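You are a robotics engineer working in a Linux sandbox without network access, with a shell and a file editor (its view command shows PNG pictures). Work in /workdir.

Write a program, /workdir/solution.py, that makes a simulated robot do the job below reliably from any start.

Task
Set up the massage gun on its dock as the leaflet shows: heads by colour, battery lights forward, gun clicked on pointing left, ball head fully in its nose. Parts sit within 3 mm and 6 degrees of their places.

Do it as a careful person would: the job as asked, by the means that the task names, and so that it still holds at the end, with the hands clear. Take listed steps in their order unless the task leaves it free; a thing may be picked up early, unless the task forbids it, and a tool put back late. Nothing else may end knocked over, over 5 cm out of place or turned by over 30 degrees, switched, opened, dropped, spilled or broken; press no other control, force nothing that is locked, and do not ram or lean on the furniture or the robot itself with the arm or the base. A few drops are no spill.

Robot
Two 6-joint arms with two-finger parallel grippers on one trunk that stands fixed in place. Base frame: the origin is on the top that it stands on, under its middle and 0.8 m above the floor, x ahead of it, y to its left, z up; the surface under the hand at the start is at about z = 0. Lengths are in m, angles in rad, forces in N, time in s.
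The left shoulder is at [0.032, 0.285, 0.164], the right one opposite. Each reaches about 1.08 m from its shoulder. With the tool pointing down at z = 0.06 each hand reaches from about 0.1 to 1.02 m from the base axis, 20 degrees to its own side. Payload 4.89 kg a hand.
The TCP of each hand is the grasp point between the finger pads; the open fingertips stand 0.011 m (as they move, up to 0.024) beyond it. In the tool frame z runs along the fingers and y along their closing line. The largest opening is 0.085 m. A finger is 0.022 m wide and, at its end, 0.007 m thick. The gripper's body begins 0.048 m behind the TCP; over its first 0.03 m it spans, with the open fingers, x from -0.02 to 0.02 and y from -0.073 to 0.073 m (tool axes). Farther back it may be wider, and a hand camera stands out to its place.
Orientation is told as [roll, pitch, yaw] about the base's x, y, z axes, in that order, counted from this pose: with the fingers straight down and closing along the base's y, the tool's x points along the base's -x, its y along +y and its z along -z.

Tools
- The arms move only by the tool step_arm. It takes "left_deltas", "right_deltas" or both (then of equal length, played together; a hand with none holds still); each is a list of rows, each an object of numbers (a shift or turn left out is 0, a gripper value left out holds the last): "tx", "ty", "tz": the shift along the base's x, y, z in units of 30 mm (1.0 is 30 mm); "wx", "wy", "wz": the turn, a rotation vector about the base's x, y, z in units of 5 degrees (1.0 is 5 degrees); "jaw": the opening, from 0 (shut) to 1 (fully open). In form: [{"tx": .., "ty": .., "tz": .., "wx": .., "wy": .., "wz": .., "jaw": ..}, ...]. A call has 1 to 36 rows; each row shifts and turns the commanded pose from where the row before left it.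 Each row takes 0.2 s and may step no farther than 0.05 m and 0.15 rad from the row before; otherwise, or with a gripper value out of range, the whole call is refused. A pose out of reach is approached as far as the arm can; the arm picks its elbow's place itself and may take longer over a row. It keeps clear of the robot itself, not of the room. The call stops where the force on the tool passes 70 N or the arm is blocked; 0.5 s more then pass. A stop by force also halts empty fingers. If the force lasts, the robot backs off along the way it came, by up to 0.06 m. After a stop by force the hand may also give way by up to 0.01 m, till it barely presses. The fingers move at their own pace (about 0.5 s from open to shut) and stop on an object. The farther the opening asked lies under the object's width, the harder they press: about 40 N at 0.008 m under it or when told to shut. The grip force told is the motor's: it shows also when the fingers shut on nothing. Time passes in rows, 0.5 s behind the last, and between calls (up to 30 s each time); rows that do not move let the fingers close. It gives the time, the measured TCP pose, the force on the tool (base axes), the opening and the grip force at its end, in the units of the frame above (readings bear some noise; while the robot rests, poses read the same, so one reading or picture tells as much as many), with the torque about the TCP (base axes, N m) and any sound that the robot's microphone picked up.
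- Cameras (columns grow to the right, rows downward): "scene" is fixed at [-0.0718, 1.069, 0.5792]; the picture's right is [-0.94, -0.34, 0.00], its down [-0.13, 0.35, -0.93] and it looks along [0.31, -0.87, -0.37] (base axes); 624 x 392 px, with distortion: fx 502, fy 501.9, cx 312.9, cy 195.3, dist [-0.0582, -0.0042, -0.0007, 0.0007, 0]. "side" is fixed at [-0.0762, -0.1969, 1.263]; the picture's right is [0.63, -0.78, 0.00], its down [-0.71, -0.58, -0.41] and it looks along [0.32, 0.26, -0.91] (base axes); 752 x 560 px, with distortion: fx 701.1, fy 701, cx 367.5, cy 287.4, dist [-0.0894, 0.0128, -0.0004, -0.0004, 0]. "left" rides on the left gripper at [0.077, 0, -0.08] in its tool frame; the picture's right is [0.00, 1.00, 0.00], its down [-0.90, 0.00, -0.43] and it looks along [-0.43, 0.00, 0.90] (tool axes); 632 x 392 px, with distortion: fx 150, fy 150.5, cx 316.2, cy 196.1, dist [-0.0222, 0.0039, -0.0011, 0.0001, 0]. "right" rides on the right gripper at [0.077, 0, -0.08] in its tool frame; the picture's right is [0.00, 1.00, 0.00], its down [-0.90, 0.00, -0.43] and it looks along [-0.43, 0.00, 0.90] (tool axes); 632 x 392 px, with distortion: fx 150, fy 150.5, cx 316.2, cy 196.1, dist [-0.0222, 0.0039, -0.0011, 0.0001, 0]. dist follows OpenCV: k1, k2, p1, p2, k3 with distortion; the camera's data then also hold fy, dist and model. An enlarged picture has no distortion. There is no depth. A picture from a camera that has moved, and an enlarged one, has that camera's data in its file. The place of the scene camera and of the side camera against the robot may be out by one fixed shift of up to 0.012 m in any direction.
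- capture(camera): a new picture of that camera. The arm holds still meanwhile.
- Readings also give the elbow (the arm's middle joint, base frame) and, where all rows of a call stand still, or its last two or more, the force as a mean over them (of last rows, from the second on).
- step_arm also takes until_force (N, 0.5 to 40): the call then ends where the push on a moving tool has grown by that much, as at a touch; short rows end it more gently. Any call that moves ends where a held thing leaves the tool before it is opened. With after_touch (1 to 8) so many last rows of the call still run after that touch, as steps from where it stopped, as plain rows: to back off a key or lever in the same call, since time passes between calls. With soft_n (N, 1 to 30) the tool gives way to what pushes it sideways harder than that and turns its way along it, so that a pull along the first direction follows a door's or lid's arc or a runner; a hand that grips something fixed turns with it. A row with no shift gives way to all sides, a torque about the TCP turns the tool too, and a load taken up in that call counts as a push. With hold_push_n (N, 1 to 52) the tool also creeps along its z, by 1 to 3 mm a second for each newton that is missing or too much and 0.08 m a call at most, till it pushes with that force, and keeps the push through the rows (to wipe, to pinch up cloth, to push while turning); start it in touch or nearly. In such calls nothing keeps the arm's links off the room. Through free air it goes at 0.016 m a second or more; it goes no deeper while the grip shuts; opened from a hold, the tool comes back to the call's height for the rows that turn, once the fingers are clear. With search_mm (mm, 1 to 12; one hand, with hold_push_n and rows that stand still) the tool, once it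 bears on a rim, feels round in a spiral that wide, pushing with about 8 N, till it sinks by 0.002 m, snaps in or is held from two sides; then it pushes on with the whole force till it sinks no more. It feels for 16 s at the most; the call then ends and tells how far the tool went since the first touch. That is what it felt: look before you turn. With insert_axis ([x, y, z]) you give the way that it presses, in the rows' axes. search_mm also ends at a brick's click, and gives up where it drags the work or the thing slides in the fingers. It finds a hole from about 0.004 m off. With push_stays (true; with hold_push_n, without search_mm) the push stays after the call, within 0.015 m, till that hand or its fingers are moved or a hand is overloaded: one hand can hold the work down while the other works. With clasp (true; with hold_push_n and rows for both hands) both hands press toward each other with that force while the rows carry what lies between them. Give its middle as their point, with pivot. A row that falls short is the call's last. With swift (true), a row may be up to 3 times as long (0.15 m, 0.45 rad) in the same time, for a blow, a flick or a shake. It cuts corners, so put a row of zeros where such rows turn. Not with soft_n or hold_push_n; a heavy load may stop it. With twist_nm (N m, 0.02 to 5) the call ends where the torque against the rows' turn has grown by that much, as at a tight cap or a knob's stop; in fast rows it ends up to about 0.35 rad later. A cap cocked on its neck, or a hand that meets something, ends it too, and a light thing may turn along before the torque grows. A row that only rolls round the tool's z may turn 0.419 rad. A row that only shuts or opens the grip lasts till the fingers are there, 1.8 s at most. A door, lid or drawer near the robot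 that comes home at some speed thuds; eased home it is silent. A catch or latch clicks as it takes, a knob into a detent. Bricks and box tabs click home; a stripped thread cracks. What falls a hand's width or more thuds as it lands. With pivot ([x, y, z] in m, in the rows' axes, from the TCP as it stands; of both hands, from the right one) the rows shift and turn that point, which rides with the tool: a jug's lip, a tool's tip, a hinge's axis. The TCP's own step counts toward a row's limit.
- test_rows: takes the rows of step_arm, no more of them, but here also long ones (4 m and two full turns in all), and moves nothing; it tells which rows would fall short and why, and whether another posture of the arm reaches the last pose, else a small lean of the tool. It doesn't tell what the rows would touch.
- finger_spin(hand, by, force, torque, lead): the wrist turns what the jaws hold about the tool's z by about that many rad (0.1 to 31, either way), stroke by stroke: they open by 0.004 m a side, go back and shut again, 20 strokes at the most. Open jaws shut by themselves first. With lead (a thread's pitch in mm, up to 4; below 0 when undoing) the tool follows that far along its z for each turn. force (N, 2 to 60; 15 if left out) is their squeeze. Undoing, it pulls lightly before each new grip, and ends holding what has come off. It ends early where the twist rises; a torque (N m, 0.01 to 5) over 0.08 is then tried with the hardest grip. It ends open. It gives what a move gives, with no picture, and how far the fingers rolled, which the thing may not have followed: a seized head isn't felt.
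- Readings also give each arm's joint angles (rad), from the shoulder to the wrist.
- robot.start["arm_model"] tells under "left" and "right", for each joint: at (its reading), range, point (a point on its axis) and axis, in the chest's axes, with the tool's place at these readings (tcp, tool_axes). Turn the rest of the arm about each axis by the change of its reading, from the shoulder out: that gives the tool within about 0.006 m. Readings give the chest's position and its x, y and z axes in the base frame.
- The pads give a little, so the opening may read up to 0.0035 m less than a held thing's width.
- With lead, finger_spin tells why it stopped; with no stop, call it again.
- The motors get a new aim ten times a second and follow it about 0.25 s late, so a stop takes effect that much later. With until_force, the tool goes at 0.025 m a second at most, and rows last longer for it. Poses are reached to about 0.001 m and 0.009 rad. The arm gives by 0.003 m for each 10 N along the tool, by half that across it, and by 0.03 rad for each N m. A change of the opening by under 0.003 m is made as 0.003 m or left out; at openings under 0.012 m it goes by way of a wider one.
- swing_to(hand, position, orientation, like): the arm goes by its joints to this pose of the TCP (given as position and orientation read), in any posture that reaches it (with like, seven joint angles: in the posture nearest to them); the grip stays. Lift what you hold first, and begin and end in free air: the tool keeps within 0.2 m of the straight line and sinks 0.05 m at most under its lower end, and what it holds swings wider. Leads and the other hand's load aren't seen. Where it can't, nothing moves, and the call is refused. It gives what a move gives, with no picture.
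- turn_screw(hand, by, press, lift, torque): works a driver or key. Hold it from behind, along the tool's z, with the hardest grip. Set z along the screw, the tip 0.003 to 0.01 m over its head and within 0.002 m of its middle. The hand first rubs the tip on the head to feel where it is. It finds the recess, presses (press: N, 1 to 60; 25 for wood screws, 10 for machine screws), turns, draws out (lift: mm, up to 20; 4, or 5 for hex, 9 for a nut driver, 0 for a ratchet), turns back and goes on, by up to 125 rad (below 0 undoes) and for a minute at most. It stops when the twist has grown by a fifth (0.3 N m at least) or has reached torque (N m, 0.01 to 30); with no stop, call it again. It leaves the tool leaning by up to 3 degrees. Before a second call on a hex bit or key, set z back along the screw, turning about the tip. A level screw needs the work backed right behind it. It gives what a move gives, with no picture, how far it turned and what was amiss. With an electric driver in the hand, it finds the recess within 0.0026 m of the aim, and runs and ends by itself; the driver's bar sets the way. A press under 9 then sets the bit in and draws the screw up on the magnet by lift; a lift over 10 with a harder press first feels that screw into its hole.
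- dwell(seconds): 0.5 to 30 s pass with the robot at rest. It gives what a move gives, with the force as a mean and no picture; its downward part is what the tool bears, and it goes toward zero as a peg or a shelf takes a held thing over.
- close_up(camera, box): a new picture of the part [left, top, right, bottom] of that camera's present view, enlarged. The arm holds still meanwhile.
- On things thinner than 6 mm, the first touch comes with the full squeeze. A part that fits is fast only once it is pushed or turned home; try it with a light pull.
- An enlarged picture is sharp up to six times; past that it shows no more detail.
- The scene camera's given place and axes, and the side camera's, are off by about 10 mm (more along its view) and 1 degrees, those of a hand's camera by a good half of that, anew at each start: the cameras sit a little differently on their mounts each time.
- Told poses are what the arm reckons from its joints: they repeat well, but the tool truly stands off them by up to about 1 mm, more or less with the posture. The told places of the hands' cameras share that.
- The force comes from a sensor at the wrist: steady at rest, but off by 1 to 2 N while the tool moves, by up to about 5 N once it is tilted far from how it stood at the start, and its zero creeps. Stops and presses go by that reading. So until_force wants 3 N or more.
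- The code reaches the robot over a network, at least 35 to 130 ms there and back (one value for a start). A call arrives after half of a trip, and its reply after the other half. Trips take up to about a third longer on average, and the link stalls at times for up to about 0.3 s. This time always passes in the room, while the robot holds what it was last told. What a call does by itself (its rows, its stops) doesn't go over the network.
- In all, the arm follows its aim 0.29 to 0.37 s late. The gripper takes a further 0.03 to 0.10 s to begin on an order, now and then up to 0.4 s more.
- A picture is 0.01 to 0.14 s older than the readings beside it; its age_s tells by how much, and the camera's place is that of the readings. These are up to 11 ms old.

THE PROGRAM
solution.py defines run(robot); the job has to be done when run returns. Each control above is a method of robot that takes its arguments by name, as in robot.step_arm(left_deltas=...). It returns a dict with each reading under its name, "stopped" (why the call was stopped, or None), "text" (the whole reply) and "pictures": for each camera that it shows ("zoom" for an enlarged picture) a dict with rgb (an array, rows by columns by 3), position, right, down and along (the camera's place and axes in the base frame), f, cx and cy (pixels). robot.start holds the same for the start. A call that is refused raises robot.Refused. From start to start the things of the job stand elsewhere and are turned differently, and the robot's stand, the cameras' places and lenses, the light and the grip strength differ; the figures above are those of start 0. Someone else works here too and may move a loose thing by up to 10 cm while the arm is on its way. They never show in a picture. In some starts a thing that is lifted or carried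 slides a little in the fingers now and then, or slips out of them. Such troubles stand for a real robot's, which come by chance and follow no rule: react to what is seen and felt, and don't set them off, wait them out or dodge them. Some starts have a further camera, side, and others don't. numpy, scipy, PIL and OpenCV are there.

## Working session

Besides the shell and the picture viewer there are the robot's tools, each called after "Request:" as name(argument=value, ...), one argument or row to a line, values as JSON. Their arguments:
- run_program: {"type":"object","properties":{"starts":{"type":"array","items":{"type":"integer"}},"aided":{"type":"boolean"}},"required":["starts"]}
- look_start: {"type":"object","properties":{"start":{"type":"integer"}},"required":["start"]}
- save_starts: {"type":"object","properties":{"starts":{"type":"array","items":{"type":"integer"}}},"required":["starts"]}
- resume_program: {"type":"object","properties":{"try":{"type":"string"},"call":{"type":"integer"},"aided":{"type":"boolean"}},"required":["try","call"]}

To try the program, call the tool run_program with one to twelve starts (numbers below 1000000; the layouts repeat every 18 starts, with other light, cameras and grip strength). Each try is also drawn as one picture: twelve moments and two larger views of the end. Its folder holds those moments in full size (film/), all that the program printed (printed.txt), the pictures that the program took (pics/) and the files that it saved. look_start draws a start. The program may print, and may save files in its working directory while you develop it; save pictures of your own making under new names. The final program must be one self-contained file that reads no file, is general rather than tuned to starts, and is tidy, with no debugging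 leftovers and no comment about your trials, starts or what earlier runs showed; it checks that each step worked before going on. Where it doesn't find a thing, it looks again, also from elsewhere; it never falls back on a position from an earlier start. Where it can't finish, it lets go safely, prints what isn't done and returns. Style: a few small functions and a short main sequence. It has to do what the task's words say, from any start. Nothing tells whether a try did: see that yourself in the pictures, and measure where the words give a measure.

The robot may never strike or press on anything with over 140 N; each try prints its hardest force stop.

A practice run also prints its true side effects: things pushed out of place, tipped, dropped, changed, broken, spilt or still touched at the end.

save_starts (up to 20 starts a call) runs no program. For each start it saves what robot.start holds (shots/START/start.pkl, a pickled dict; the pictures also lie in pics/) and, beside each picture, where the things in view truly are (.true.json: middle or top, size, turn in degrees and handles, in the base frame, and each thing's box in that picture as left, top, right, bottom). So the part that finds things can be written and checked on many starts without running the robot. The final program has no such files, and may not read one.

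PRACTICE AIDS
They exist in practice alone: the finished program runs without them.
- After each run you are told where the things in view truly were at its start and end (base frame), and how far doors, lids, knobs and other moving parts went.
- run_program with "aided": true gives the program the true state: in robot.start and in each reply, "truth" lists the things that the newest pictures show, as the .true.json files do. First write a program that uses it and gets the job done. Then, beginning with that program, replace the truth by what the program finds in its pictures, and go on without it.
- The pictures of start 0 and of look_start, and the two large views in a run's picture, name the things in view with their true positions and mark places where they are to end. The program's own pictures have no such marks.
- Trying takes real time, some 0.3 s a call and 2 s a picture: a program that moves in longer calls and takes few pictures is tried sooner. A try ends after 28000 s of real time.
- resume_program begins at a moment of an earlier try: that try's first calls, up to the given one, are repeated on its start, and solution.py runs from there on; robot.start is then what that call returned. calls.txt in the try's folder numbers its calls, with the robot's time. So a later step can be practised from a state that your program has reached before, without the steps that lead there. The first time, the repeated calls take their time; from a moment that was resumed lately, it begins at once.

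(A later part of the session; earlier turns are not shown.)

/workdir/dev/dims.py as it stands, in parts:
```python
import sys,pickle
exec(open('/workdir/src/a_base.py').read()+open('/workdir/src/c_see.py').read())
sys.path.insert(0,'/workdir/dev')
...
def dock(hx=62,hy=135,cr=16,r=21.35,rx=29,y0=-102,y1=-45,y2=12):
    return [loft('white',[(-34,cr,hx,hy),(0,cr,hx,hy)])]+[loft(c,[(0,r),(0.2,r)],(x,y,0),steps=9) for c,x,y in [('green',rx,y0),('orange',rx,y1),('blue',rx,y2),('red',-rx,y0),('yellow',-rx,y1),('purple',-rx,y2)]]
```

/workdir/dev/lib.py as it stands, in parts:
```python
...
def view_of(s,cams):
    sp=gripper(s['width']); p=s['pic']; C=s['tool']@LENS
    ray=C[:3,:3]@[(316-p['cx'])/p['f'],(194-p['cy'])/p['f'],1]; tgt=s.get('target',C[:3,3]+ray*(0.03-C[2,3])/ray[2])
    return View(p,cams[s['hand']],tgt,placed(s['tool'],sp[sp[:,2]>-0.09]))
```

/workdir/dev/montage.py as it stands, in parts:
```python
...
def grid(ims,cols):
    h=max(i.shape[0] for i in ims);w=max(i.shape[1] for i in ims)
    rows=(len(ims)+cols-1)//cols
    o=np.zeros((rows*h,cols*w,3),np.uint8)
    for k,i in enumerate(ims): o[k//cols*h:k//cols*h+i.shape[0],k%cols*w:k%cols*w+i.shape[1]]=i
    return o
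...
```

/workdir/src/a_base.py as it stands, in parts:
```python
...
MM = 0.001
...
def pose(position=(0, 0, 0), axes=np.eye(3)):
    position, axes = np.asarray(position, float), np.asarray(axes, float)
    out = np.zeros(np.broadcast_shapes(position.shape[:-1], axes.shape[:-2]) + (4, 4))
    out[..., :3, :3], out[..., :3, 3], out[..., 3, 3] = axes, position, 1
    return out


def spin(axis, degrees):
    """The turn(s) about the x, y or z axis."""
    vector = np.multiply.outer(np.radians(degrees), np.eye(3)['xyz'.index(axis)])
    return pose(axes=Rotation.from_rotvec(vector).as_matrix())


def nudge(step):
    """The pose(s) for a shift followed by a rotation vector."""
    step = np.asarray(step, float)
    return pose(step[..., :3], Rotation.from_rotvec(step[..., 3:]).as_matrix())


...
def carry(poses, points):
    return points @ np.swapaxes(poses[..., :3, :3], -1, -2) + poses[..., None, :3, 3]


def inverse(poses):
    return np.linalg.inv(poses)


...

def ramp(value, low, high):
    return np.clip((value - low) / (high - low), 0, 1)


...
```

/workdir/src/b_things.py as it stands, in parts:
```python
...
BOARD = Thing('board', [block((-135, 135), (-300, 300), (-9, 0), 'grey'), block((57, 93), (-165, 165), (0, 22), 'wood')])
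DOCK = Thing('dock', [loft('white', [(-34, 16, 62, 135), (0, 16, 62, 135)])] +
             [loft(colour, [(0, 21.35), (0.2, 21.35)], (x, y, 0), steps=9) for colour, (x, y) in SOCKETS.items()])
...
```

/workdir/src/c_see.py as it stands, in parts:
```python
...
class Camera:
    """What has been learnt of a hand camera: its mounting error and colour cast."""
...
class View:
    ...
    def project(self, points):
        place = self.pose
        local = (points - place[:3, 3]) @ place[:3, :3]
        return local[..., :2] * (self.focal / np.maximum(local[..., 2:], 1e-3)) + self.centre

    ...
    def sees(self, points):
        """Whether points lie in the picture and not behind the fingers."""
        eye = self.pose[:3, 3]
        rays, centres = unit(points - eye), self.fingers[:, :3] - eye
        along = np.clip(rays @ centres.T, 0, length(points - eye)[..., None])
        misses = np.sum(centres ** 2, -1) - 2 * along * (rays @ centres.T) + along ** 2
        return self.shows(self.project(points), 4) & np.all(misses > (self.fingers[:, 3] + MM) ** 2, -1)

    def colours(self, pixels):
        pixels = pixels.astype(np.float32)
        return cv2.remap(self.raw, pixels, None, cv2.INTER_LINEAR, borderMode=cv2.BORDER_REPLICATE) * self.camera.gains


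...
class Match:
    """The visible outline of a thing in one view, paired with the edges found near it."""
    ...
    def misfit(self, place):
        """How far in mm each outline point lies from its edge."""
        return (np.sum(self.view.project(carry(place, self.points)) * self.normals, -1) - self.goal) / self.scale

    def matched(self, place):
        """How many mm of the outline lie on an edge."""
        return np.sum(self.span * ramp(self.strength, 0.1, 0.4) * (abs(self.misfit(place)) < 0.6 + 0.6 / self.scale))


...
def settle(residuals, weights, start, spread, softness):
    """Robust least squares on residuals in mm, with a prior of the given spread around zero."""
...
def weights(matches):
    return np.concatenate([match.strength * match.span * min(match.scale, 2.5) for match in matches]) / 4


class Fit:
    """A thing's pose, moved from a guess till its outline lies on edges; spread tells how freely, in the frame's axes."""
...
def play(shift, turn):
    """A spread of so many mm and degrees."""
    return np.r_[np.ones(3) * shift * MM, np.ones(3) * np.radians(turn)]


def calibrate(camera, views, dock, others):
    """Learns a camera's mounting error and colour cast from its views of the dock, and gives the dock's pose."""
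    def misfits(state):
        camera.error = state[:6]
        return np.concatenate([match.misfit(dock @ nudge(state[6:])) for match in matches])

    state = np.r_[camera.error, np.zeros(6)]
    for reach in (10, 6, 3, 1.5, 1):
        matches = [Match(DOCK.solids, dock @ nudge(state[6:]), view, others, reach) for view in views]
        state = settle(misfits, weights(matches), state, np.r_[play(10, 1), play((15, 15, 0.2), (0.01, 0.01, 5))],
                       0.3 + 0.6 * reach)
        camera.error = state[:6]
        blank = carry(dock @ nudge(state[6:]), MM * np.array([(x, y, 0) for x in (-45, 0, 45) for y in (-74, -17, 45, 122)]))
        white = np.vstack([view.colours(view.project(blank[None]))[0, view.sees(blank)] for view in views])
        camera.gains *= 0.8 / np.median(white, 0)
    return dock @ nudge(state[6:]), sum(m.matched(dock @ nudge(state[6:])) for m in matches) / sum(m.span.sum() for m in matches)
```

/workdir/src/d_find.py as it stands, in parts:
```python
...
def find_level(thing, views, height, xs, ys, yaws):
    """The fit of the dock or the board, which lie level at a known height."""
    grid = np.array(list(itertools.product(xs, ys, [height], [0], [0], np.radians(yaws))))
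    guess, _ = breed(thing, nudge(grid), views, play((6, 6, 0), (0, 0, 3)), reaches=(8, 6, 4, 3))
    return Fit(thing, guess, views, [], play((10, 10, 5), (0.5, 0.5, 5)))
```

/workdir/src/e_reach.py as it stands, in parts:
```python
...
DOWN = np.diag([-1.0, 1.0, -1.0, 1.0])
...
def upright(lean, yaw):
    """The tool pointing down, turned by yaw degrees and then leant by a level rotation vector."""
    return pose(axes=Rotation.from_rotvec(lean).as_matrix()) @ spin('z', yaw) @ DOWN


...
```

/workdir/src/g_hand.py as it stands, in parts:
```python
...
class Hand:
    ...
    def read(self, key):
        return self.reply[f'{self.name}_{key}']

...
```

```bash
cd /workdir && cat src/e_reach.py src/g_hand.py dev/build.sh dev/lib.py dev/collect.py dev/mock.py; cat /tmp/t.py; nproc
```

```text
# ---------------------------------------------------------------- reach and clearance

DOWN = np.diag([-1.0, 1.0, -1.0, 1.0])
SHOULDER = np.array([0.06, 0.42, 0.164])
LENS = pose([0.077, 0, -0.08], [[0, -0.903, -0.43], [1, 0, 0], [0, -0.43, 0.903]])
ROOMY = 0.03


def fingertip(opening):
    """How far the fingertips stand beyond the TCP."""
    return 23.5 * MM - 13 * MM * (np.asarray(opening) / 0.085) ** 2.6


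def gripper(opening, width=None):
    """Spheres (x, y, z, radius) that cover the gripper while it moves between two openings, in the tool frame."""
    pad, tip = opening / 2 / MM, fingertip(width or opening) / MM
    groups = [((-7.2, 0, 7.2), (pad + 3.8,), (tip - 3.8, tip - 10), 4), ((-4, 4), (pad + 7.5,), tip - np.r_[15:40:8], 7.5),
              ((0,), (pad + 21,), (tip - 52,), 14), ((-9, 9), (pad + 11,), (tip - 52,), 10),
              ((-5, 5), (pad + 8, pad + 31), (tip - 68,), 15),
              ((0,), (10, 32, 54), (-69,), 21), ((55, 82), (4,), (-101,), 24), ((-37,), (10,), (-97, -112), 21)]
    return MM * np.array([(x, y * sign, z, radius) for xs, ys, zs, radius in groups
                          for x, y, z, sign in itertools.product(xs, ys, zs, (1, -1))])


def posture(side, tools):
    """For tool poses: spheres along the arm, its bearing, the last joint's angle and the margin of reach."""
    mirror = np.array([1, side, 1])
    across, ahead = tools[..., :3, 0] * mirror, tools[..., :3, 2] * mirror
    wrist = tools[..., :3, 3] * mirror - 0.242 * ahead - SHOULDER
    span = length(wrist[..., :2])
    bearing = np.arctan2(wrist[..., 1], wrist[..., 0]) + np.arcsin(0.134 / np.maximum(span, 0.134))
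    outward = np.stack([np.cos(bearing), np.sin(bearing), 0 * bearing], -1)
    inward = np.cross(outward, UP)
    link = unit(np.cross(inward, ahead))
    second = wrist - 0.1 * link
    first = second - 0.134 * inward
    out, reach = np.sum(first * outward, -1), length(first)
    lift = np.arctan2(first[..., 2], out) + np.arccos(np.clip((0.425 ** 2 + reach ** 2 - 0.392 ** 2) / (0.85 * reach), -1, 1))
    elbow = 0.425 * (np.cos(lift)[..., None] * outward + np.sin(lift)[..., None] * UP)
    roll = np.arctan2(np.sum(np.cross(link, across) * ahead, -1), -np.sum(link * across, -1))
    links = [(0.138 * inward, elbow + 0.138 * inward, 0.06), (elbow, first, 0.052), (first, second, 0.05),
             (second - 0.015 * link, wrist, 0.047), (wrist - 0.015 * ahead, wrist + 0.125 * ahead, 0.043)]
    spheres = np.stack([np.insert((a + (b - a) * share + SHOULDER) * mirror, 3, radius, -1)
                        for a, b, radius in links for share in np.linspace(0, 1, 5)], -2)
    margins = [span - 0.17, out - 0.06, reach - 0.17, 0.812 - reach, 0.15 * (3 - abs(roll)), -0.25 - ahead[..., 2]]
    return spheres, bearing, roll, np.min(margins, 0)


def placed(poses, spheres):
    centres = carry(poses, spheres[..., :3])
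    return np.concatenate([centres, np.broadcast_to(spheres[..., 3:], centres.shape[:-1] + (1,))], -1)


def clearance(spheres, obstacles):
    """The least gap, up to ROOMY, between each set of spheres and the (solid, pose) obstacles."""
    flat = spheres.reshape(-1, 4)
    gaps = np.full(len(flat), ROOMY)
    for solid, place in obstacles:
        local = (flat[:, :3] - place[:3, 3]) @ place[:3, :3]
        near = np.flatnonzero(np.maximum(local - solid.high, solid.low - local).max(1) - flat[:, 3] < gaps)
        gaps[near] = np.minimum(gaps[near], solid.distance(local[near]) - flat[near, 3])
    return gaps.reshape(spheres.shape[:-1]).min(-1)


def parking(side):
    return shifted(DOWN, [0.46, 0.63 * side, 0.41])


@functools.cache
def fixtures(side):
    """The mast and the other arm at its parking place, as obstacles."""
    spheres = np.vstack([posture(-side, parking(-side))[0], placed(parking(-side), gripper(0.085))])
    rays = unit(np.array([ray for ray in itertools.product((-1, 0, 1), repeat=3) if any(ray)]))
    skins = spheres[:, None, :3] + (spheres[:, None, 3:] + 0.045) * rays
    return [(solid, pose()) for solid in [MAST] + [Solid(None, np.vstack(skin)) for skin in np.split(skins, [5, 15])]]


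def leeway(side, tools, spheres, obstacles):
    """The clearance of the arm and of spheres that ride with the tool; below zero, too, where a pose is out of reach."""
    arm, _, _, margin = posture(side, tools)
    spheres = np.concatenate([arm, placed(tools, spheres)], -2)
    upper_arm = length(spheres[:, 12::2, None, :3] - arm[:, None, :5, :3]) - spheres[:, 12::2, None, 3]
    gaps = np.minimum(margin, upper_arm.min((1, 2)) - 0.085) / 2
    within = gaps > 0
    if within.any():
        gaps[within] = np.minimum(gaps[within], clearance(spheres[within, 1:], obstacles + fixtures(side)))
    return gaps


def upright(lean, yaw):
    """The tool pointing down, turned by yaw degrees and then leant by a level rotation vector."""
    return pose(axes=Rotation.from_rotvec(lean).as_matrix()) @ spin('z', yaw) @ DOWN


def sweep(side, start, end, stride=0.035):
    """Tool poses on the straight way from start to end, turning the way round that the wrist allows."""
    ends = np.stack([start, end])
    leans = unit(np.cross(-UP, ends[:, :3, 2])) * np.radians(angle(-UP, ends[:, :3, 2]))[:, None]
    level = inverse(upright(leans, 0) @ DOWN) @ ends @ DOWN
    yaws = np.degrees(np.arctan2(level[:, 1, 0], level[:, 0, 0]))
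    _, bearing, roll, _ = posture(side, ends)
    yaws[1] += 360 * np.round((side * np.degrees(np.diff(roll + bearing)[0]) - np.diff(yaws)[0]) / 360)
    turn = np.radians(abs(yaws[1] - yaws[0])) + length(leans[1] - leans[0])
    share = np.linspace(0, 1, 2 + int(max(apart(start, end)[0] / stride, turn / 0.13)))[1:]
    mix = np.c_[1 - share, share]
    return shifted(upright(mix @ leans, mix @ yaws), mix @ ends[:, :3, 3])


# ---------------------------------------------------------------- moving

class Hand:
    """One arm with its gripper and its camera."""

    def __init__(self, robot, name):
        self.robot, self.name, self.side = robot, name, 1 if name == 'left' else -1
        self.reply, self.camera = robot.start, Camera()
        self.load = np.zeros((0, 4))

    def read(self, key):
        return self.reply[f'{self.name}_{key}']

    @property
    def pose(self):
        return pose(self.read('position'), Rotation.from_euler('xyz', self.read('orientation')).as_matrix()) @ DOWN

    @property
    def spheres(self):
        return np.vstack([gripper(self.read('width')), self.load])

    def send(self, rows, **options):
        """Plays rows, and tells whether something stopped the hand."""
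        for first in range(0, len(rows), 36):
            self.reply = self.robot.step_arm(**{f'{self.name}_deltas': rows[first:first + 36]}, **options)
            if self.reply['stopped']:
                return True
        return False

    def rows(self, poses):
        poses = np.concatenate([[self.pose], poses])
        turns = Rotation.from_matrix(poses[1:, :3, :3] @ poses[:-1, :3, :3].swapaxes(1, 2)).as_rotvec()
        steps = np.c_[np.diff(poses[:, :3, 3], axis=0) / 0.03, np.degrees(turns) / 5]
        return [dict(zip(('tx', 'ty', 'tz', 'wx', 'wy', 'wz'), step)) for step in steps.tolist()]

    def route(self, stops, stride=0.035):
        """The poses of the straight ways through the stops, with a halt at each."""
        ways = [sweep(self.side, a, b, stride) for a, b in zip([self.pose] + stops, stops)]
        return np.concatenate([np.concatenate([way, way[-1:]]) for way in ways])

    def go(self, *stops, within=2 * MM):
        """Moves through free air, and makes sure of having arrived."""
        for way in (list(stops), [stops[-1]], [stops[-1]]):
            if self.send(self.rows(self.route(way))):
                raise Trouble(f'the {self.name} hand was stopped: {self.reply["stopped"]}')
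            off, turned = apart(self.pose, stops[-1])
            if off < within and turned < 300 * within or off > 0.015:
                break
        if off > within + 2 * MM or turned > 300 * within + 1.5:
            raise Trouble(f'the {self.name} hand fell short of its aim')

    def feel(self, target, force, stride=5 * MM):
        """Moves straight on till the target or a touch, and tells how far short it ended."""
        self.send(self.rows(sweep(self.side, self.pose, target, stride)), until_force=force)
        return apart(self.pose, target)[0]

    def way(self, target, obstacles):
        """The stops of a clear way up, across and down to the target, no higher than it has to be; or None."""
        start, best, widest = self.pose, None, 0
        low = max(start[2, 3], target[2, 3])
        for height, detour in itertools.product(np.arange(low, max(low, 0.42) + MM, 0.025), (0, 1)):
            stops = [start] + [shifted(end, UP * (height - end[2, 3])) for end in (start, target)] + [target]
            if detour:
                middle = sweep(self.side, *stops[1:3])
                stops.insert(2, pose([0.38, 0.1 * self.side, height], middle[len(middle) // 2, :3, :3]))
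            rise, *cross, sink = (leeway(self.side, sweep(self.side, a, b, 0.015), self.spheres, obstacles)
                                  for a, b in itertools.pairwise(stops))
            gap = np.concatenate(cross).min() - 0.008 * detour
            if gap > widest + 2 * MM and min(rise.min(), sink.min()) > min(rise[0], sink[-1], 5 * MM) - 3 * MM:
                best, widest = [b for a, b in itertools.pairwise(stops) if sum(apart(a, b)) > MM] or [target], gap
            if widest > 0.02:
                break
        return best

    def travel(self, target, obstacles):
        way = self.way(target, obstacles)
        if not way:
            raise Trouble(f'the {self.name} hand has no clear way')
        self.go(*way)

    def jaws(self, opening):
        self.send([{'jaw': float(np.clip(opening / 0.085, 0, 1))}, {}])
        return self.read('width')

    def snap(self, centre, radius):
        """An enlarged picture of what lies within the radius of a point."""
        x, y, z = carry(inverse(self.pose @ LENS), centre[None])[0]
        middle = np.array([316, 196]) + 150 * np.array([x, y]) / max(z, 0.03)
        half = np.clip(150 * radius / max(z, 0.03), 33, 196) * np.array([316 / 196, 1])
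        middle = np.clip(middle, half, [632, 392] - half)
        reply = self.robot.close_up(camera=self.name, box=np.r_[middle - half, middle + half].astype(int).tolist())
        fingers = gripper(self.read('width'))
        return View(reply['pictures']['zoom'], self.camera, centre, placed(self.pose, fingers[fingers[:, 2] > -0.09]))

    def look(self, centre, radius, distance, slant, bearing, obstacles, yaw=None):
        """Takes a picture of a place from a direction, or from as near to that direction as the arm gets."""
        grid = itertools.product((slant, 0.7 * slant, 0.3 * slant), (0, -25, 25, -50, 50), (0, 0.06), range(-180, 180, 30))
        slants, turns, extra, yaws = np.array(list(grid)).T
        tools = upright(np.radians(slants)[:, None] * spin('z', bearing + turns)[:, :3, 1], yaws)
        tools = shifted(tools, centre - (distance + extra)[:, None] * tools[:, :3, 2] - (tools @ LENS)[:, :3, 3])
        twist = abs(posture(self.side, tools)[2] - posture(self.side, self.pose)[2]) if yaw is None \
            else -8 * np.cos(np.radians(yaws - yaw))
        cost = angle(tools[:, :3, 2], tools[0, :3, 2]) + 100 * extra + 3 * twist
        free = leeway(self.side, tools, self.spheres, obstacles) > 0.02
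        for tool in tools[free][np.argsort(cost[free])][:20]:
            if way := self.way(tool, obstacles):
                self.go(*way, within=0.01)
                return [self.snap(centre, radius)]
        return []

    def park(self, obstacles):
        self.travel(parking(self.side), obstacles)


#!/bin/sh
# usage: dev/build.sh [extra dev files appended]
cd /workdir && cat src/*.py "$@" | python3 -c "import sys; open('solution.py','w').write(sys.stdin.read().rstrip()+'\n')" && python3 -c "import ast;ast.parse(open('solution.py').read())" && wc -l solution.py
import sys,pickle,glob,time
sys.path.insert(0,'/workdir/dev')
exec(''.join(open(f).read() for f in sorted(glob.glob('/workdir/src/*.py'))))
from montage import grid
np.set_printoptions(suppress=True,linewidth=170,precision=4)
def tool_of(pos,ori): return pose(pos,Rotation.from_euler('xyz',ori).as_matrix())@DOWN
def overlay(view,items,others=(),scale=1):
    im=(view.raw[...,::-1]*255).astype(np.uint8).copy()
    if scale!=1: im=cv2.resize(im,None,fx=scale,fy=scale,interpolation=cv2.INTER_CUBIC)
    for solids,place in items:
        m=Match(solids,place,view,others,0.8)
        if not len(m.points): continue
        uv=(view.project(carry(place,m.points))+0.5)*scale-0.5; ok=(m.strength>0.25)&(abs(m.misfit(place))<0.6+0.6/m.scale)
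        for p,o in zip(uv,ok): cv2.circle(im,tuple((p*16).astype(int)),14,(255,255,0) if o else (0,0,255),-1,cv2.LINE_AA,4)
    return im
NAMES={t:('battery pack' if t is BATTERY else 'massage gun' if t is GUN else t.name.replace(' head',' massage head')) for t in PARTS}
def view_of(s,cams):
    sp=gripper(s['width']); p=s['pic']; C=s['tool']@LENS
    ray=C[:3,:3]@[(316-p['cx'])/p['f'],(194-p['cy'])/p['f'],1]; tgt=s.get('target',C[:3,3]+ray*(0.03-C[2,3])/ray[2])
    return View(p,cams[s['hand']],tgt,placed(s['tool'],sp[sp[:,2]>-0.09]))
import pickle,time
def run(robot):
    shots=[]; truth={}
    class Spy:
        start=robot.start
        def __getattr__(s,k): return getattr(robot,k)
        def close_up(s,**k):
            r=robot.close_up(**k); h=hands[k['camera']]
            shots.append(dict(hand=k['camera'],tag=tag,pic=r['pictures']['zoom'],tool=h.pose,width=h.read('width')))
            for t in r['truth']: truth[t['name']]=t
            return r
    hands={n:Hand(Spy(),n) for n in('left','right')}
    for t in robot.start['truth']: truth[t['name']]=t
    Y0=round((truth['ball massage head']['centre'][1]-0.231)*20)/20
    board=pose([0.32,Y0,0.009]); D=np.array([0.265,Y0,0.043])
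    obst=[(s,board) for s in KEEP_OUT+[block((-200,200),(-400,400),(0,105))]]
    L,R=hands['left'],hands['right']
    R.go(shifted(R.pose,UP*(0.38-R.pose[2,3])),parking(-1))
    L.go(shifted(L.pose,UP*(0.38-L.pose[2,3])),shifted(DOWN,[0.38,0,0.38]))
    tag='over'; L.snap(np.array([0.32,0,0]),0.3)
    def cal(h):
        for dist,sl,b,yaw in ((0.27,0,0,0),(0.3,30,90,120),(0.3,30,210,0),(0.3,30,330,-120)):
            if not h.look(D,0.12,dist,sl,b,obst,yaw): print('no view',h.name,b)
    for h in (L,R):
        tag='cal'; cal(h); tag='survey'
        for y,b in ((0,45),(0,135),(0.22,180),(0.22,90),(0.22,0),(0.22,270)):
            if not h.look(np.array([0.32,Y0+y*h.side,0.03]),0.15,0.32,35,b*h.side,obst): print('no view',y,b)
        if h is L: h.park(obst)
    pickle.dump(dict(shots=shots,truth=truth,Y0=Y0),open('survey.pkl','wb'))
class Mock:
    """kinematic stand-in for the robot"""
    class Refused(Exception): pass
    def __init__(s,n):
        import json
        s.start=pickle.load(open(f'/workdir/shots/{n}/start.pkl','rb')); th={}
        for f in glob.glob(f'/workdir/shots/{n}/pics/*.true.json'):
            for t in json.load(open(f))['things']: th[t['name']]=t
        s.start['truth']=list(th.values()); s.r=dict(s.start); s.clock=0
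    def step_arm(s,left_deltas=(),right_deltas=(),**k):
        for h,rows in(('left',left_deltas),('right',right_deltas)):
            T=tool_of(s.r[h+'_position'],s.r[h+'_orientation']); s.r=dict(s.r); assert len(rows)<=36
            for row in rows:
                d=np.array([row.get(k,0) for k in('tx','ty','tz')])*0.03; w=np.radians([row.get(k,0)*5 for k in('wx','wy','wz')])
                assert length(d)<=0.05 and length(w)<=0.15,(d,w)
                T=pose(T[:3,3]+d,Rotation.from_rotvec(w).as_matrix()@T[:3,:3]); s.clock+=0.2
                if 'jaw' in row: s.r[h+'_width']=row['jaw']*0.085
            s.r[h+'_position']=T[:3,3].tolist(); s.r[h+'_orientation']=Rotation.from_matrix((T@DOWN)[:3,:3]).as_euler('xyz').tolist()
        s.clock+=0.5
        return s.r
    def close_up(s,camera,box):
        C=tool_of(s.r[camera+'_position'],s.r[camera+'_orientation'])@LENS; k=632/(box[2]-box[0])
        return dict(truth=[],pictures=dict(zoom=dict(rgb=np.zeros((389,632,3),np.uint8),position=C[:3,3],right=C[:3,0],down=C[:3,1],along=C[:3,2],f=150*k,cx=(316-box[0])*k,cy=(196-box[1])*k)))
exec(open('/workdir/dev/lib.py').read())
ims=[]
for f in sorted(glob.glob('/workdir/runs/015*/survey.pkl')):
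    D=pickle.load(open(f,'rb')); cams=dict(left=Camera(),right=Camera()); S=D['shots']; V=[view_of(s,cams) for s in S]
    t=time.time(); d=find_level(DOCK,V[:1],0.043,np.arange(0.16,0.45,0.012),np.arange(-0.3,0.3,0.012),np.arange(-30,31,10)); t1=time.time()-t
    print(f[14:26],D['Y0'],'dock',d.place[:3,3],round(d.share,2),round(t1,1))
    place=pose([*d.place[:2,3],0.043])@spin('z',np.degrees(np.arctan2(d.place[1,0],d.place[0,0])))
    for h in cams:
        t=time.time(); p,sh=calibrate(cams[h],[v for v,s in zip(V,S) if s['hand']==h and s['tag']=='cal'],place,[])
        print('  ',h,(cams[h].error[:3]*1000).round(1),np.degrees(cams[h].error[3:]).round(2),cams[h].gains.round(2),(p[:3,3]-[.265,D['Y0'],.043]).round(4)*1000,np.degrees(p[1,0]).round(2),round(sh,2),round(time.time()-t,1))
    t=time.time(); b=find_level(BOARD,V[:1],0.009,p[0,3]+np.arange(-0.08,0.18,0.012),p[1,3]+np.arange(-0.15,0.15,0.012),(-8,0,8)); print('   board',b.place[:3,3],np.degrees(b.place[1,0]).round(1),round(b.share,2),round(time.time()-t,1))
    ims.append(overlay(V[0],[(DOCK.solids,p),(BOARD.solids,b.place)])); ims.append(overlay(V[2],[(DOCK.solids,p),(BOARD.solids,b.place)]))
    pickle.dump((cams['left'].__dict__,cams['right'].__dict__,p,b.place),open(f.replace('survey','cal'),'wb'))
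cv2.imwrite('/workdir/view/a.png',grid(ims[:6],2))
2
```

View /workdir/start0/pics/000_side.png

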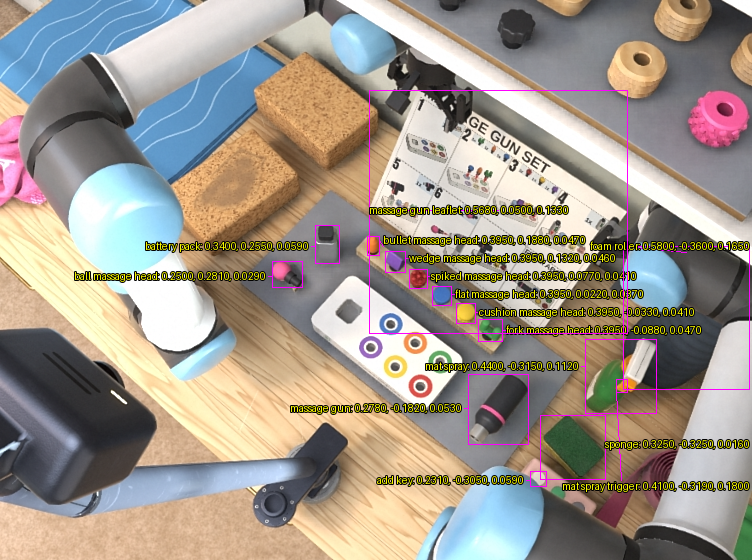

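```bash
cd /workdir && cat dev/montage.py; cat > /tmp/v.py <<'E'
exec(open('/workdir/dev/lib.py').read())
D=pickle.load(open('/workdir/runs/015_start113/survey.pkl','rb')); S=D['shots']
print([(s['hand'],s['tag']) for s in S])
ims=[s['pic']['rgb'][...,::-1].copy() for s in S]
cv2.imwrite('/workdir/view/a.png',grid(ims[:12],3))
for k,t in D['truth'].items(): print(k,{a:b for a,b in t.items() if a not in('name','box')})
E
python3 /tmp/v.py
```

```text
import pickle,cv2,numpy as np,json,glob
def grid(ims,cols):
    h=max(i.shape[0] for i in ims);w=max(i.shape[1] for i in ims)
    rows=(len(ims)+cols-1)//cols
    o=np.zeros((rows*h,cols*w,3),np.uint8)
    for k,i in enumerate(ims): o[k//cols*h:k//cols*h+i.shape[0],k%cols*w:k%cols*w+i.shape[1]]=i
    return o
if __name__=='__main__':
  for cam in ['scene','side','left','right']:
    ims=[]
    for s in range(18):
        st=pickle.load(open(f'shots/{s}/start.pkl','rb'))
        if cam in st['pictures']:
            im=st['pictures'][cam]['rgb'][:,:,::-1].copy()
            cv2.putText(im,str(s),(5,25),0,0.9,(0,0,255),2)
            ims.append(im)
    for k in range(0,len(ims),9):
        cv2.imwrite(f'view/{cam}_{k//9}.png',grid(ims[k:k+9],3))
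  for s in range(18):
    st=pickle.load(open(f'shots/{s}/start.pkl','rb'))
    th={}
    for f in glob.glob(f'shots/{s}/pics/*.true.json'):
        for t in json.load(open(f))['things']: th[t['name']]=t
    print('==',s,list(st['pictures']),st['left_position'],st['right_position'],st['chest position'],st['pictures']['scene']['position'],st['pictures']['left']['f'])
    for n in sorted(th):
        t=th[n]
        print('   ',n,t.get('centre'),t.get('size'),t.get('yaw'),t.get('tilt'),t.get('foot_top_z'))
[('left', 'over'), ('left', 'cal'), ('left', 'cal'), ('left', 'cal'), ('left', 'cal'), ('left', 'survey'), ('left', 'survey'), ('left', 'survey'), ('left', 'survey'), ('left', 'survey'), ('left', 'survey'), ('right', 'cal'), ('right', 'cal'), ('right', 'cal'), ('right', 'cal'), ('right', 'survey'), ('right', 'survey'), ('right', 'survey'), ('right', 'survey'), ('right', 'survey'), ('right', 'survey')]
flat massage head {'centre': [0.395, -0.128, 0.037], 'size': [0.034, 0.034, 0.048], 'yaw': -90.0, 'tilt': 0, 'foot_top_z': [0.013, 0.061]}
bullet massage head {'centre': [0.334, 0.089, 0.021], 'size': [0.025, 0.025, 0.068], 'yaw': -117.0, 'tilt': 90, 'foot_top_z': [0.005, 0.038]}
fork massage head {'centre': [0.395, -0.238, 0.047], 'size': [0.042, 0.023, 0.067], 'yaw': -90.0, 'tilt': 0, 'foot_top_z': [0.013, 0.08]}
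wedge massage head {'centre': [0.431, 0.025, 0.042], 'size': [0.032, 0.023, 0.066], 'yaw': -103.0, 'tilt': 0, 'foot_top_z': [0.009, 0.075]}
cushion massage head {'centre': [0.395, -0.183, 0.041], 'size': [0.034, 0.034, 0.056], 'yaw': -90.0, 'tilt': 0, 'foot_top_z': [0.013, 0.069]}
spiked massage head {'centre': [0.395, -0.073, 0.041], 'size': [0.032, 0.032, 0.055], 'yaw': -90.0, 'tilt': 0, 'foot_top_z': [0.013, 0.068]}
battery pack {'centre': [0.331, 0.128, 0.059], 'size': [0.036, 0.04, 0.1], 'yaw': 151.0, 'tilt': 0, 'foot_top_z': [0.009, 0.109]}
ball massage head {'centre': [0.25, 0.131, 0.029], 'size': [0.036, 0.036, 0.064], 'yaw': -90.0, 'tilt': 90, 'foot_top_z': [0.011, 0.047]}
massage gun {'centre': [0.328, -0.36, 0.032], 'size': [0.128, 0.048, 0.088], 'yaw': 13.0, 'tilt': 86, 'foot_top_z': [0.005, 0.058]}
mat spray trigger {'centre': [0.41, -0.469, 0.18], 'handles': [[0.403, -0.47, 0.175]], 'moves': 'turns', 'axis': [0.14, -0.99, 0.0], 'pivot': [0.414, -0.469, 0.203], 'now': -0.0, 'shut_open': [0.0, 20.0]}
foam roller {'centre': [0.58, -0.51, 0.165], 'size': [0.139, 0.139, 0.33], 'yaw': 0.0, 'tilt': 0, 'foot_top_z': [0.0, 0.33]}
massage gun leaflet {'centre': [0.567, -0.104, 0.133], 'size': [0.42, 0.193, 0.265], 'yaw': -90.0, 'tilt': 0, 'foot_top_z': [0.0, 0.265]}
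mat spray {'centre': [0.44, -0.465, 0.112], 'size': [0.099, 0.052, 0.225], 'yaw': 8.0, 'tilt': 0, 'foot_top_z': [0.0, 0.225]}
sponge {'centre': [0.325, -0.475, 0.016], 'corners': [[0.303, -0.426, 0.003], [0.288, -0.514, 0.003], [0.347, -0.524, 0.017], [0.362, -0.436, 0.029]], 'top_z': 0.032}
start key {'centre': [0.231, -0.495, 0.059], 'moves': 'slides', 'axis': [0.0, 0.0, -1.0], 'now': -0.0, 'shut_open': [0.0, 0.002]}
clear key {'centre': [0.231, -0.535, 0.059], 'moves': 'slides', 'axis': [0.0, 0.0, -1.0], 'now': -0.0, 'shut_open': [0.0, 0.002]}
massage ball {'centre': [0.532, -0.658, 0.038], 'size': [0.063, 0.063, 0.063], 'yaw': 0.0, 'tilt': 0, 'foot_top_z': [0.006, 0.069]}
charging dock {'centre': [0.265, -0.1, 0.026], 'size': [0.27, 0.124, 0.034], 'yaw': -90.0, 'tilt': 0, 'foot_top_z': [0.009, 0.043]}
massage gun work board {'centre': [0.32, -0.1, 0.016], 'size': [0.6, 0.27, 0.031], 'yaw': -90.0, 'tilt': 0, 'foot_top_z': [0.0, 0.031]}
yoga block {'centre': [0.315, 0.335, 0.038], 'size': [0.228, 0.152, 0.076], 'yaw': -9.0, 'tilt': 0, 'foot_top_z': [0.0, 0.076]}
add key {'centre': [0.231, -0.455, 0.059], 'moves': 'slides', 'axis': [0.0, 0.0, -1.0], 'now': -0.0, 'shut_open': [0.0, 0.002]}
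travel mat {'centre': [0.42, 0.77, 0.004], 'corners': [[0.643, 1.069, 0.001], [0.197, 1.084, 0.001], [0.212, 0.456, 0.001], [0.643, 0.46, 0.001]], 'top_z': 0.029, 'own_corners': [[0.212, 0.456, 0.001], [0.197, 0.477, 0.001], [0.197, 1.084, 0.001], [0.212, 1.064, 0.001]], 'lies_open': 0.27}
hold timer {'centre': [0.225, -0.495, 0.029], 'size': [0.13, 0.07, 0.058], 'yaw': -90.0, 'tilt': 0, 'foot_top_z': [0.0, 0.058]}
```

View /workdir/view/a.png

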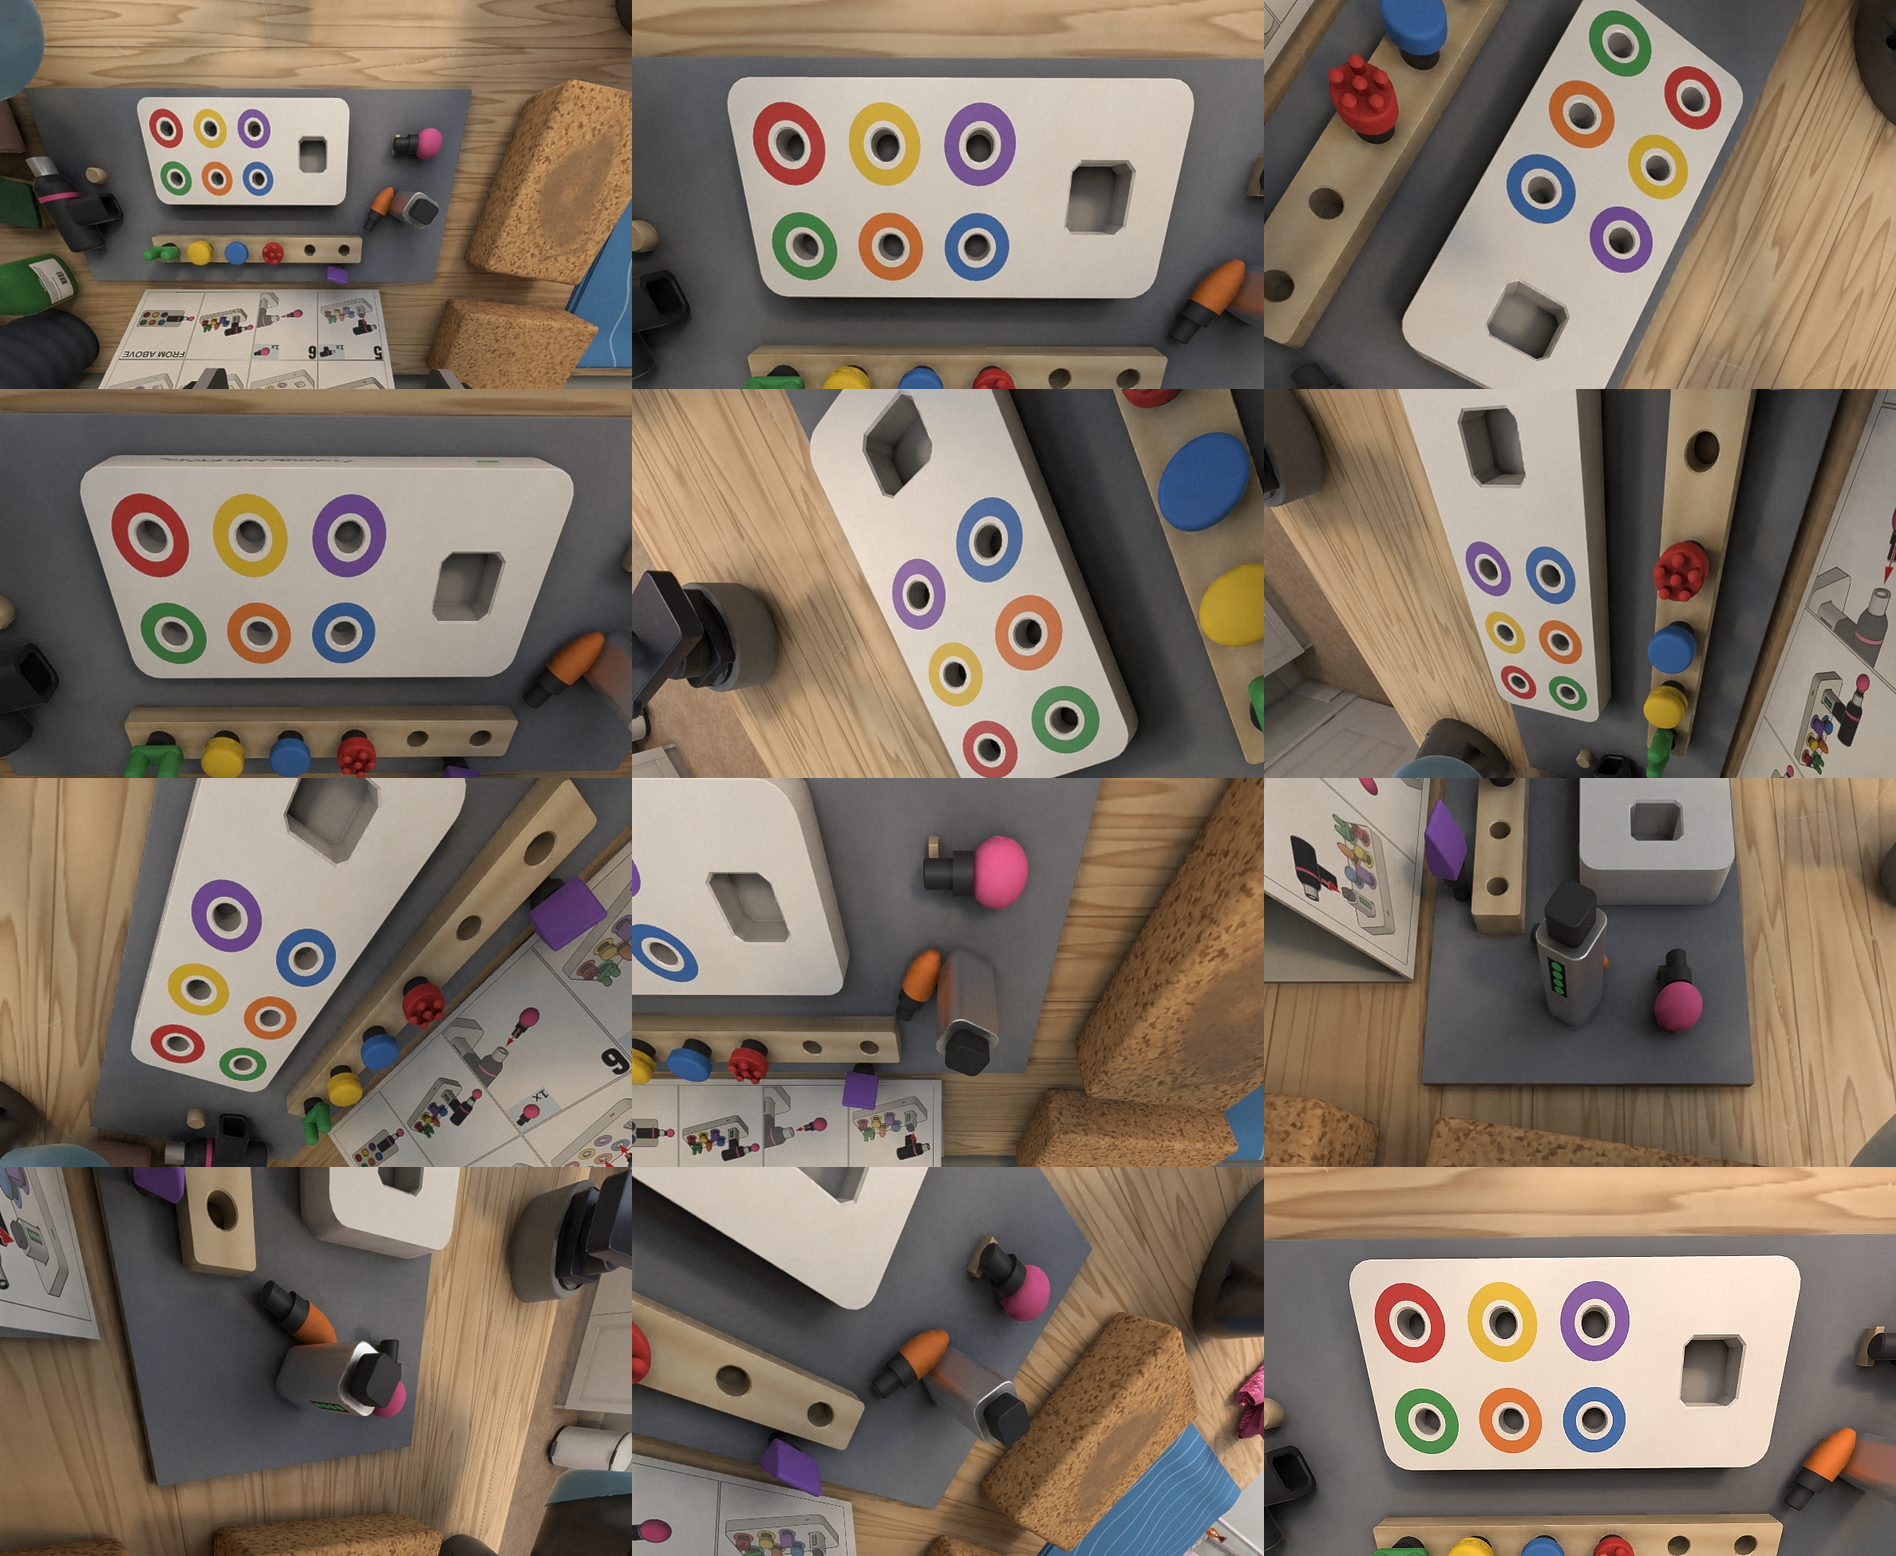

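```bash
cd /workdir && python3 - <<'E'
s=open('src/c_see.py').read()
i=s.index('def calibrate(')
open('src/c_see.py','w').write(s[:i].rstrip()+'\n\n')
s=open('src/d_find.py').read().rstrip()
s+='''


def calibrate(camera, views, dock, others):
    """Learns a camera's mounting error and colour cast from its views of the dock. Gives the dock's pose, or None."""
    def misfits(state):
        camera.error = state[:6]
        return np.concatenate([match.misfit(dock @ nudge(state[6:])) for match in matches])

    around = np.arange(-0.024, 0.025, 0.008)
    places = [find_level(DOCK, [view], dock[2, 3], dock[0, 3] + around, dock[1, 3] + around, [heading(dock)]).place
              for view in views]
    blank = MM * np.array([(x, y, 0) for x in (-45, 0, 45) for y in (-74, -17, 45, 122)])
    white = [view.colours(view.project(carry(place[None], blank)))[0, view.sees(carry(place, blank))]
             for view, place in zip(views, places)]
    camera.gains *= 0.8 / np.median(np.vstack(white), 0)
    state, spread = np.r_[camera.error, np.zeros(6)], np.r_[play(10, 1), play((30, 30, 0.05), (0.01, 0.01, 10))]
    for reach, softness in ((2, 20), (2, 2), (1, 0.8), (1, 0.5)):
        matches = [Match(DOCK.solids, place, view, others, reach) for view, place in zip(views, places)]
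        state = settle(misfits, weights(matches), state, spread, softness)
        camera.error, places = state[:6], [dock @ nudge(state[6:])] * len(views)
    if len(views) > 2 and all(match.matched(places[0]) > 0.75 * match.span.sum() for match in matches):
        return places[0]
    camera.error = np.zeros(6)
    return None

'''
open('src/d_find.py','w').write(s)
s=open('src/a_base.py').read()
s=s.replace('''def ramp(''','''def heading(poses):
    return np.degrees(np.arctan2(poses[..., 1, 0], poses[..., 0, 0]))


def ramp(''')
open('src/a_base.py','w').write(s)
s=open('src/e_reach.py').read()
s=s.replace('''    level = inverse(upright(leans, 0) @ DOWN) @ ends @ DOWN
    yaws = np.degrees(np.arctan2(level[:, 1, 0], level[:, 0, 0]))
''','''    yaws = heading(inverse(upright(leans, 0) @ DOWN) @ ends @ DOWN)
''')
open('src/e_reach.py','w').write(s)
E
cat > /tmp/t.py <<'E'
exec(open('/workdir/dev/lib.py').read())
for f in sorted(glob.glob('/workdir/runs/%s*/survey.pkl'%sys.argv[1])):
    D=pickle.load(open(f,'rb')); cams=dict(left=Camera(),right=Camera()); S=D['shots']; V=[view_of(s,cams) for s in S]
    t=time.time(); d=find_level(DOCK,V[:1],0.043,np.arange(0.16,0.45,0.012),np.arange(-0.3,0.3,0.012),np.arange(-30,31,10)); t1=time.time()-t
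    print(f[14:26],D['Y0'],'dock',d.place[:3,3],round(d.share,2),round(t1,1))
    place=pose([*d.place[:2,3],0.043])@spin('z',heading(d.place))
    for h in cams:
        vs=[v for v,s in zip(V,S) if s['hand']==h and s['tag']=='cal']
        t=time.time(); p=calibrate(cams[h],vs,place,[])
        if p is None: print('  ',h,'FAIL',len(vs)); continue
        place=p
        print('  ',h,len(vs),(cams[h].error[:3]*1000).round(1),np.degrees(cams[h].error[3:]).round(2),cams[h].gains.round(2),(p[:3,3]-[.265,D['Y0'],.043]).round(4)*1000,np.degrees(p[1,0]).round(2),[round(Fit(DOCK,p,[v],[],play(.01,.01),reaches=(1,)).share,2) for v in vs],round(time.time()-t,1))
    p=place
    t=time.time(); b=find_level(BOARD,V[:1],0.009,p[0,3]+np.arange(-0.08,0.18,0.012),p[1,3]+np.arange(-0.15,0.15,0.012),(-8,0,8)); print('   board',b.place[:3,3],np.degrees(b.place[1,0]).round(1),round(b.share,2),round(time.time()-t,1))
    pickle.dump((cams['left'].__dict__,cams['right'].__dict__,p,b.place),open(f.replace('survey','cal'),'wb'))
E
python3 /tmp/t.py 015 2>&1 | sed 's/np.float64//g'
```

```text
015_start110 -0.05 dock [ 0.2631 -0.0504  0.0444] 1.0 0.6
   left 4 [-1.8  3.1  3.3] [0.38 0.09 0.1 ] [0.87 0.88 0.91] [-0.  -0.7 -0.1] 0.13 [(1.0), (1.0), (1.0), (0.91)] 0.5
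   right 4 [-1.  -2.6 -9.9] [0.39 0.08 0.27] [0.99 1.03 1.06] [-0.9 -0.5 -0.2] -0.2 [(1.0), (1.0), (1.0), (0.9)] 0.5
   board [ 0.3191 -0.0504  0.0064] 0.1 0.64 0.0
015_start113 -0.1 dock [ 0.2642 -0.0951  0.043 ] 1.0 0.5
   left 4 [-3.6  1.1  0.2] [ 0.2  -0.23 -0.16] [1.03 1.08 1.15] [ 0.  -0.4  0. ] -0.17 [(1.0), (1.0), (1.0), (0.93)] 0.5
   right 4 [ 3.   0.  -9.5] [-0.01 -0.15  0.72] [0.92 1.   1.09] [-0.9 -0.3 -0.1] -0.23 [(1.0), (1.0), (1.0), (0.92)] 0.5
   board [ 0.3186 -0.1005  0.0072] -0.2 0.72 0.0
015_start114 -0.15 dock [ 0.2738 -0.1518  0.0441] 1.0 0.5
   left 4 [ 0.5 -2.5 -0.6] [ 0.82 -0.15  0.33] [0.93 0.95 0.98] [-0.7 -0.6 -0. ] -0.06 [(1.0), (1.0), (1.0), (0.88)] 0.5
   right 4 [-6.8 -0.9 -9.1] [ 0.03 -0.72  0.24] [0.89 0.94 0.95] [ 0.4  0.3 -0.1] -0.07 [(1.0), (1.0), (1.0), (0.93)] 0.5
   board [ 0.319  -0.1506  0.0074] -0.0 0.74 0.0
015_start117 -0.05 dock [ 0.2605 -0.0512  0.0453] 1.0 0.5
   left 4 [1.7 0.9 1.9] [-0.25 -0.35  0.35] [0.9  0.96 1.  ] [-0.7 -0.3 -0.1] -0.25 [(1.0), (1.0), (1.0), (0.91)] 0.5
   right 4 [-0.8 -6.9  4.4] [-0.22 -0.35 -0.45] [1.04 1.11 1.14] [ 0.2  0.3 -0.1] -0.27 [(1.0), (1.0), (1.0), (0.9)] 0.5
   board [ 0.3186 -0.0497  0.0072] -0.2 0.71 0.0
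015_start119 -0.05 dock [ 0.2663 -0.0483  0.0519] 1.0 0.5
   left 4 [-2.4 -1.4  9.4] [ 0.51  0.07 -0.41] [0.96 1.05 1.11] [ 0.5 -0.6 -0. ] 0.85 [(1.0), (1.0), (1.0), (0.95)] 0.5
   right 4 [-2.3  0.6 -7.4] [ 0.23 -0.27 -0.41] [1.05 1.1  1.12] [-0.6 -0.5 -0.1] 0.25 [(1.0), (1.0), (1.0), (0.91)] 0.5
   board [ 0.321  -0.052   0.0085] 0.8 0.73 0.0
015_start123 -0.05 dock [ 0.2563 -0.0514  0.0591] 1.0 0.5
   left 4 [ 2.4  2.3 19.4] [ 0.15 -0.33 -0.05] [0.89 0.95 0.98] [ 0.3 -0.4 -0.1] 0.31 [(1.0), (1.0), (1.0), (0.93)] 0.5
   right 4 [ 1.5 -2.3  0.7] [-0.8   0.05 -0.72] [1.05 1.11 1.15] [-0.8 -0.1 -0.2] 0.52 [(1.0), (1.0), (1.0), (0.9)] 0.5
   board [ 0.3209 -0.0504  0.0081] 0.3 0.65 0.0
```

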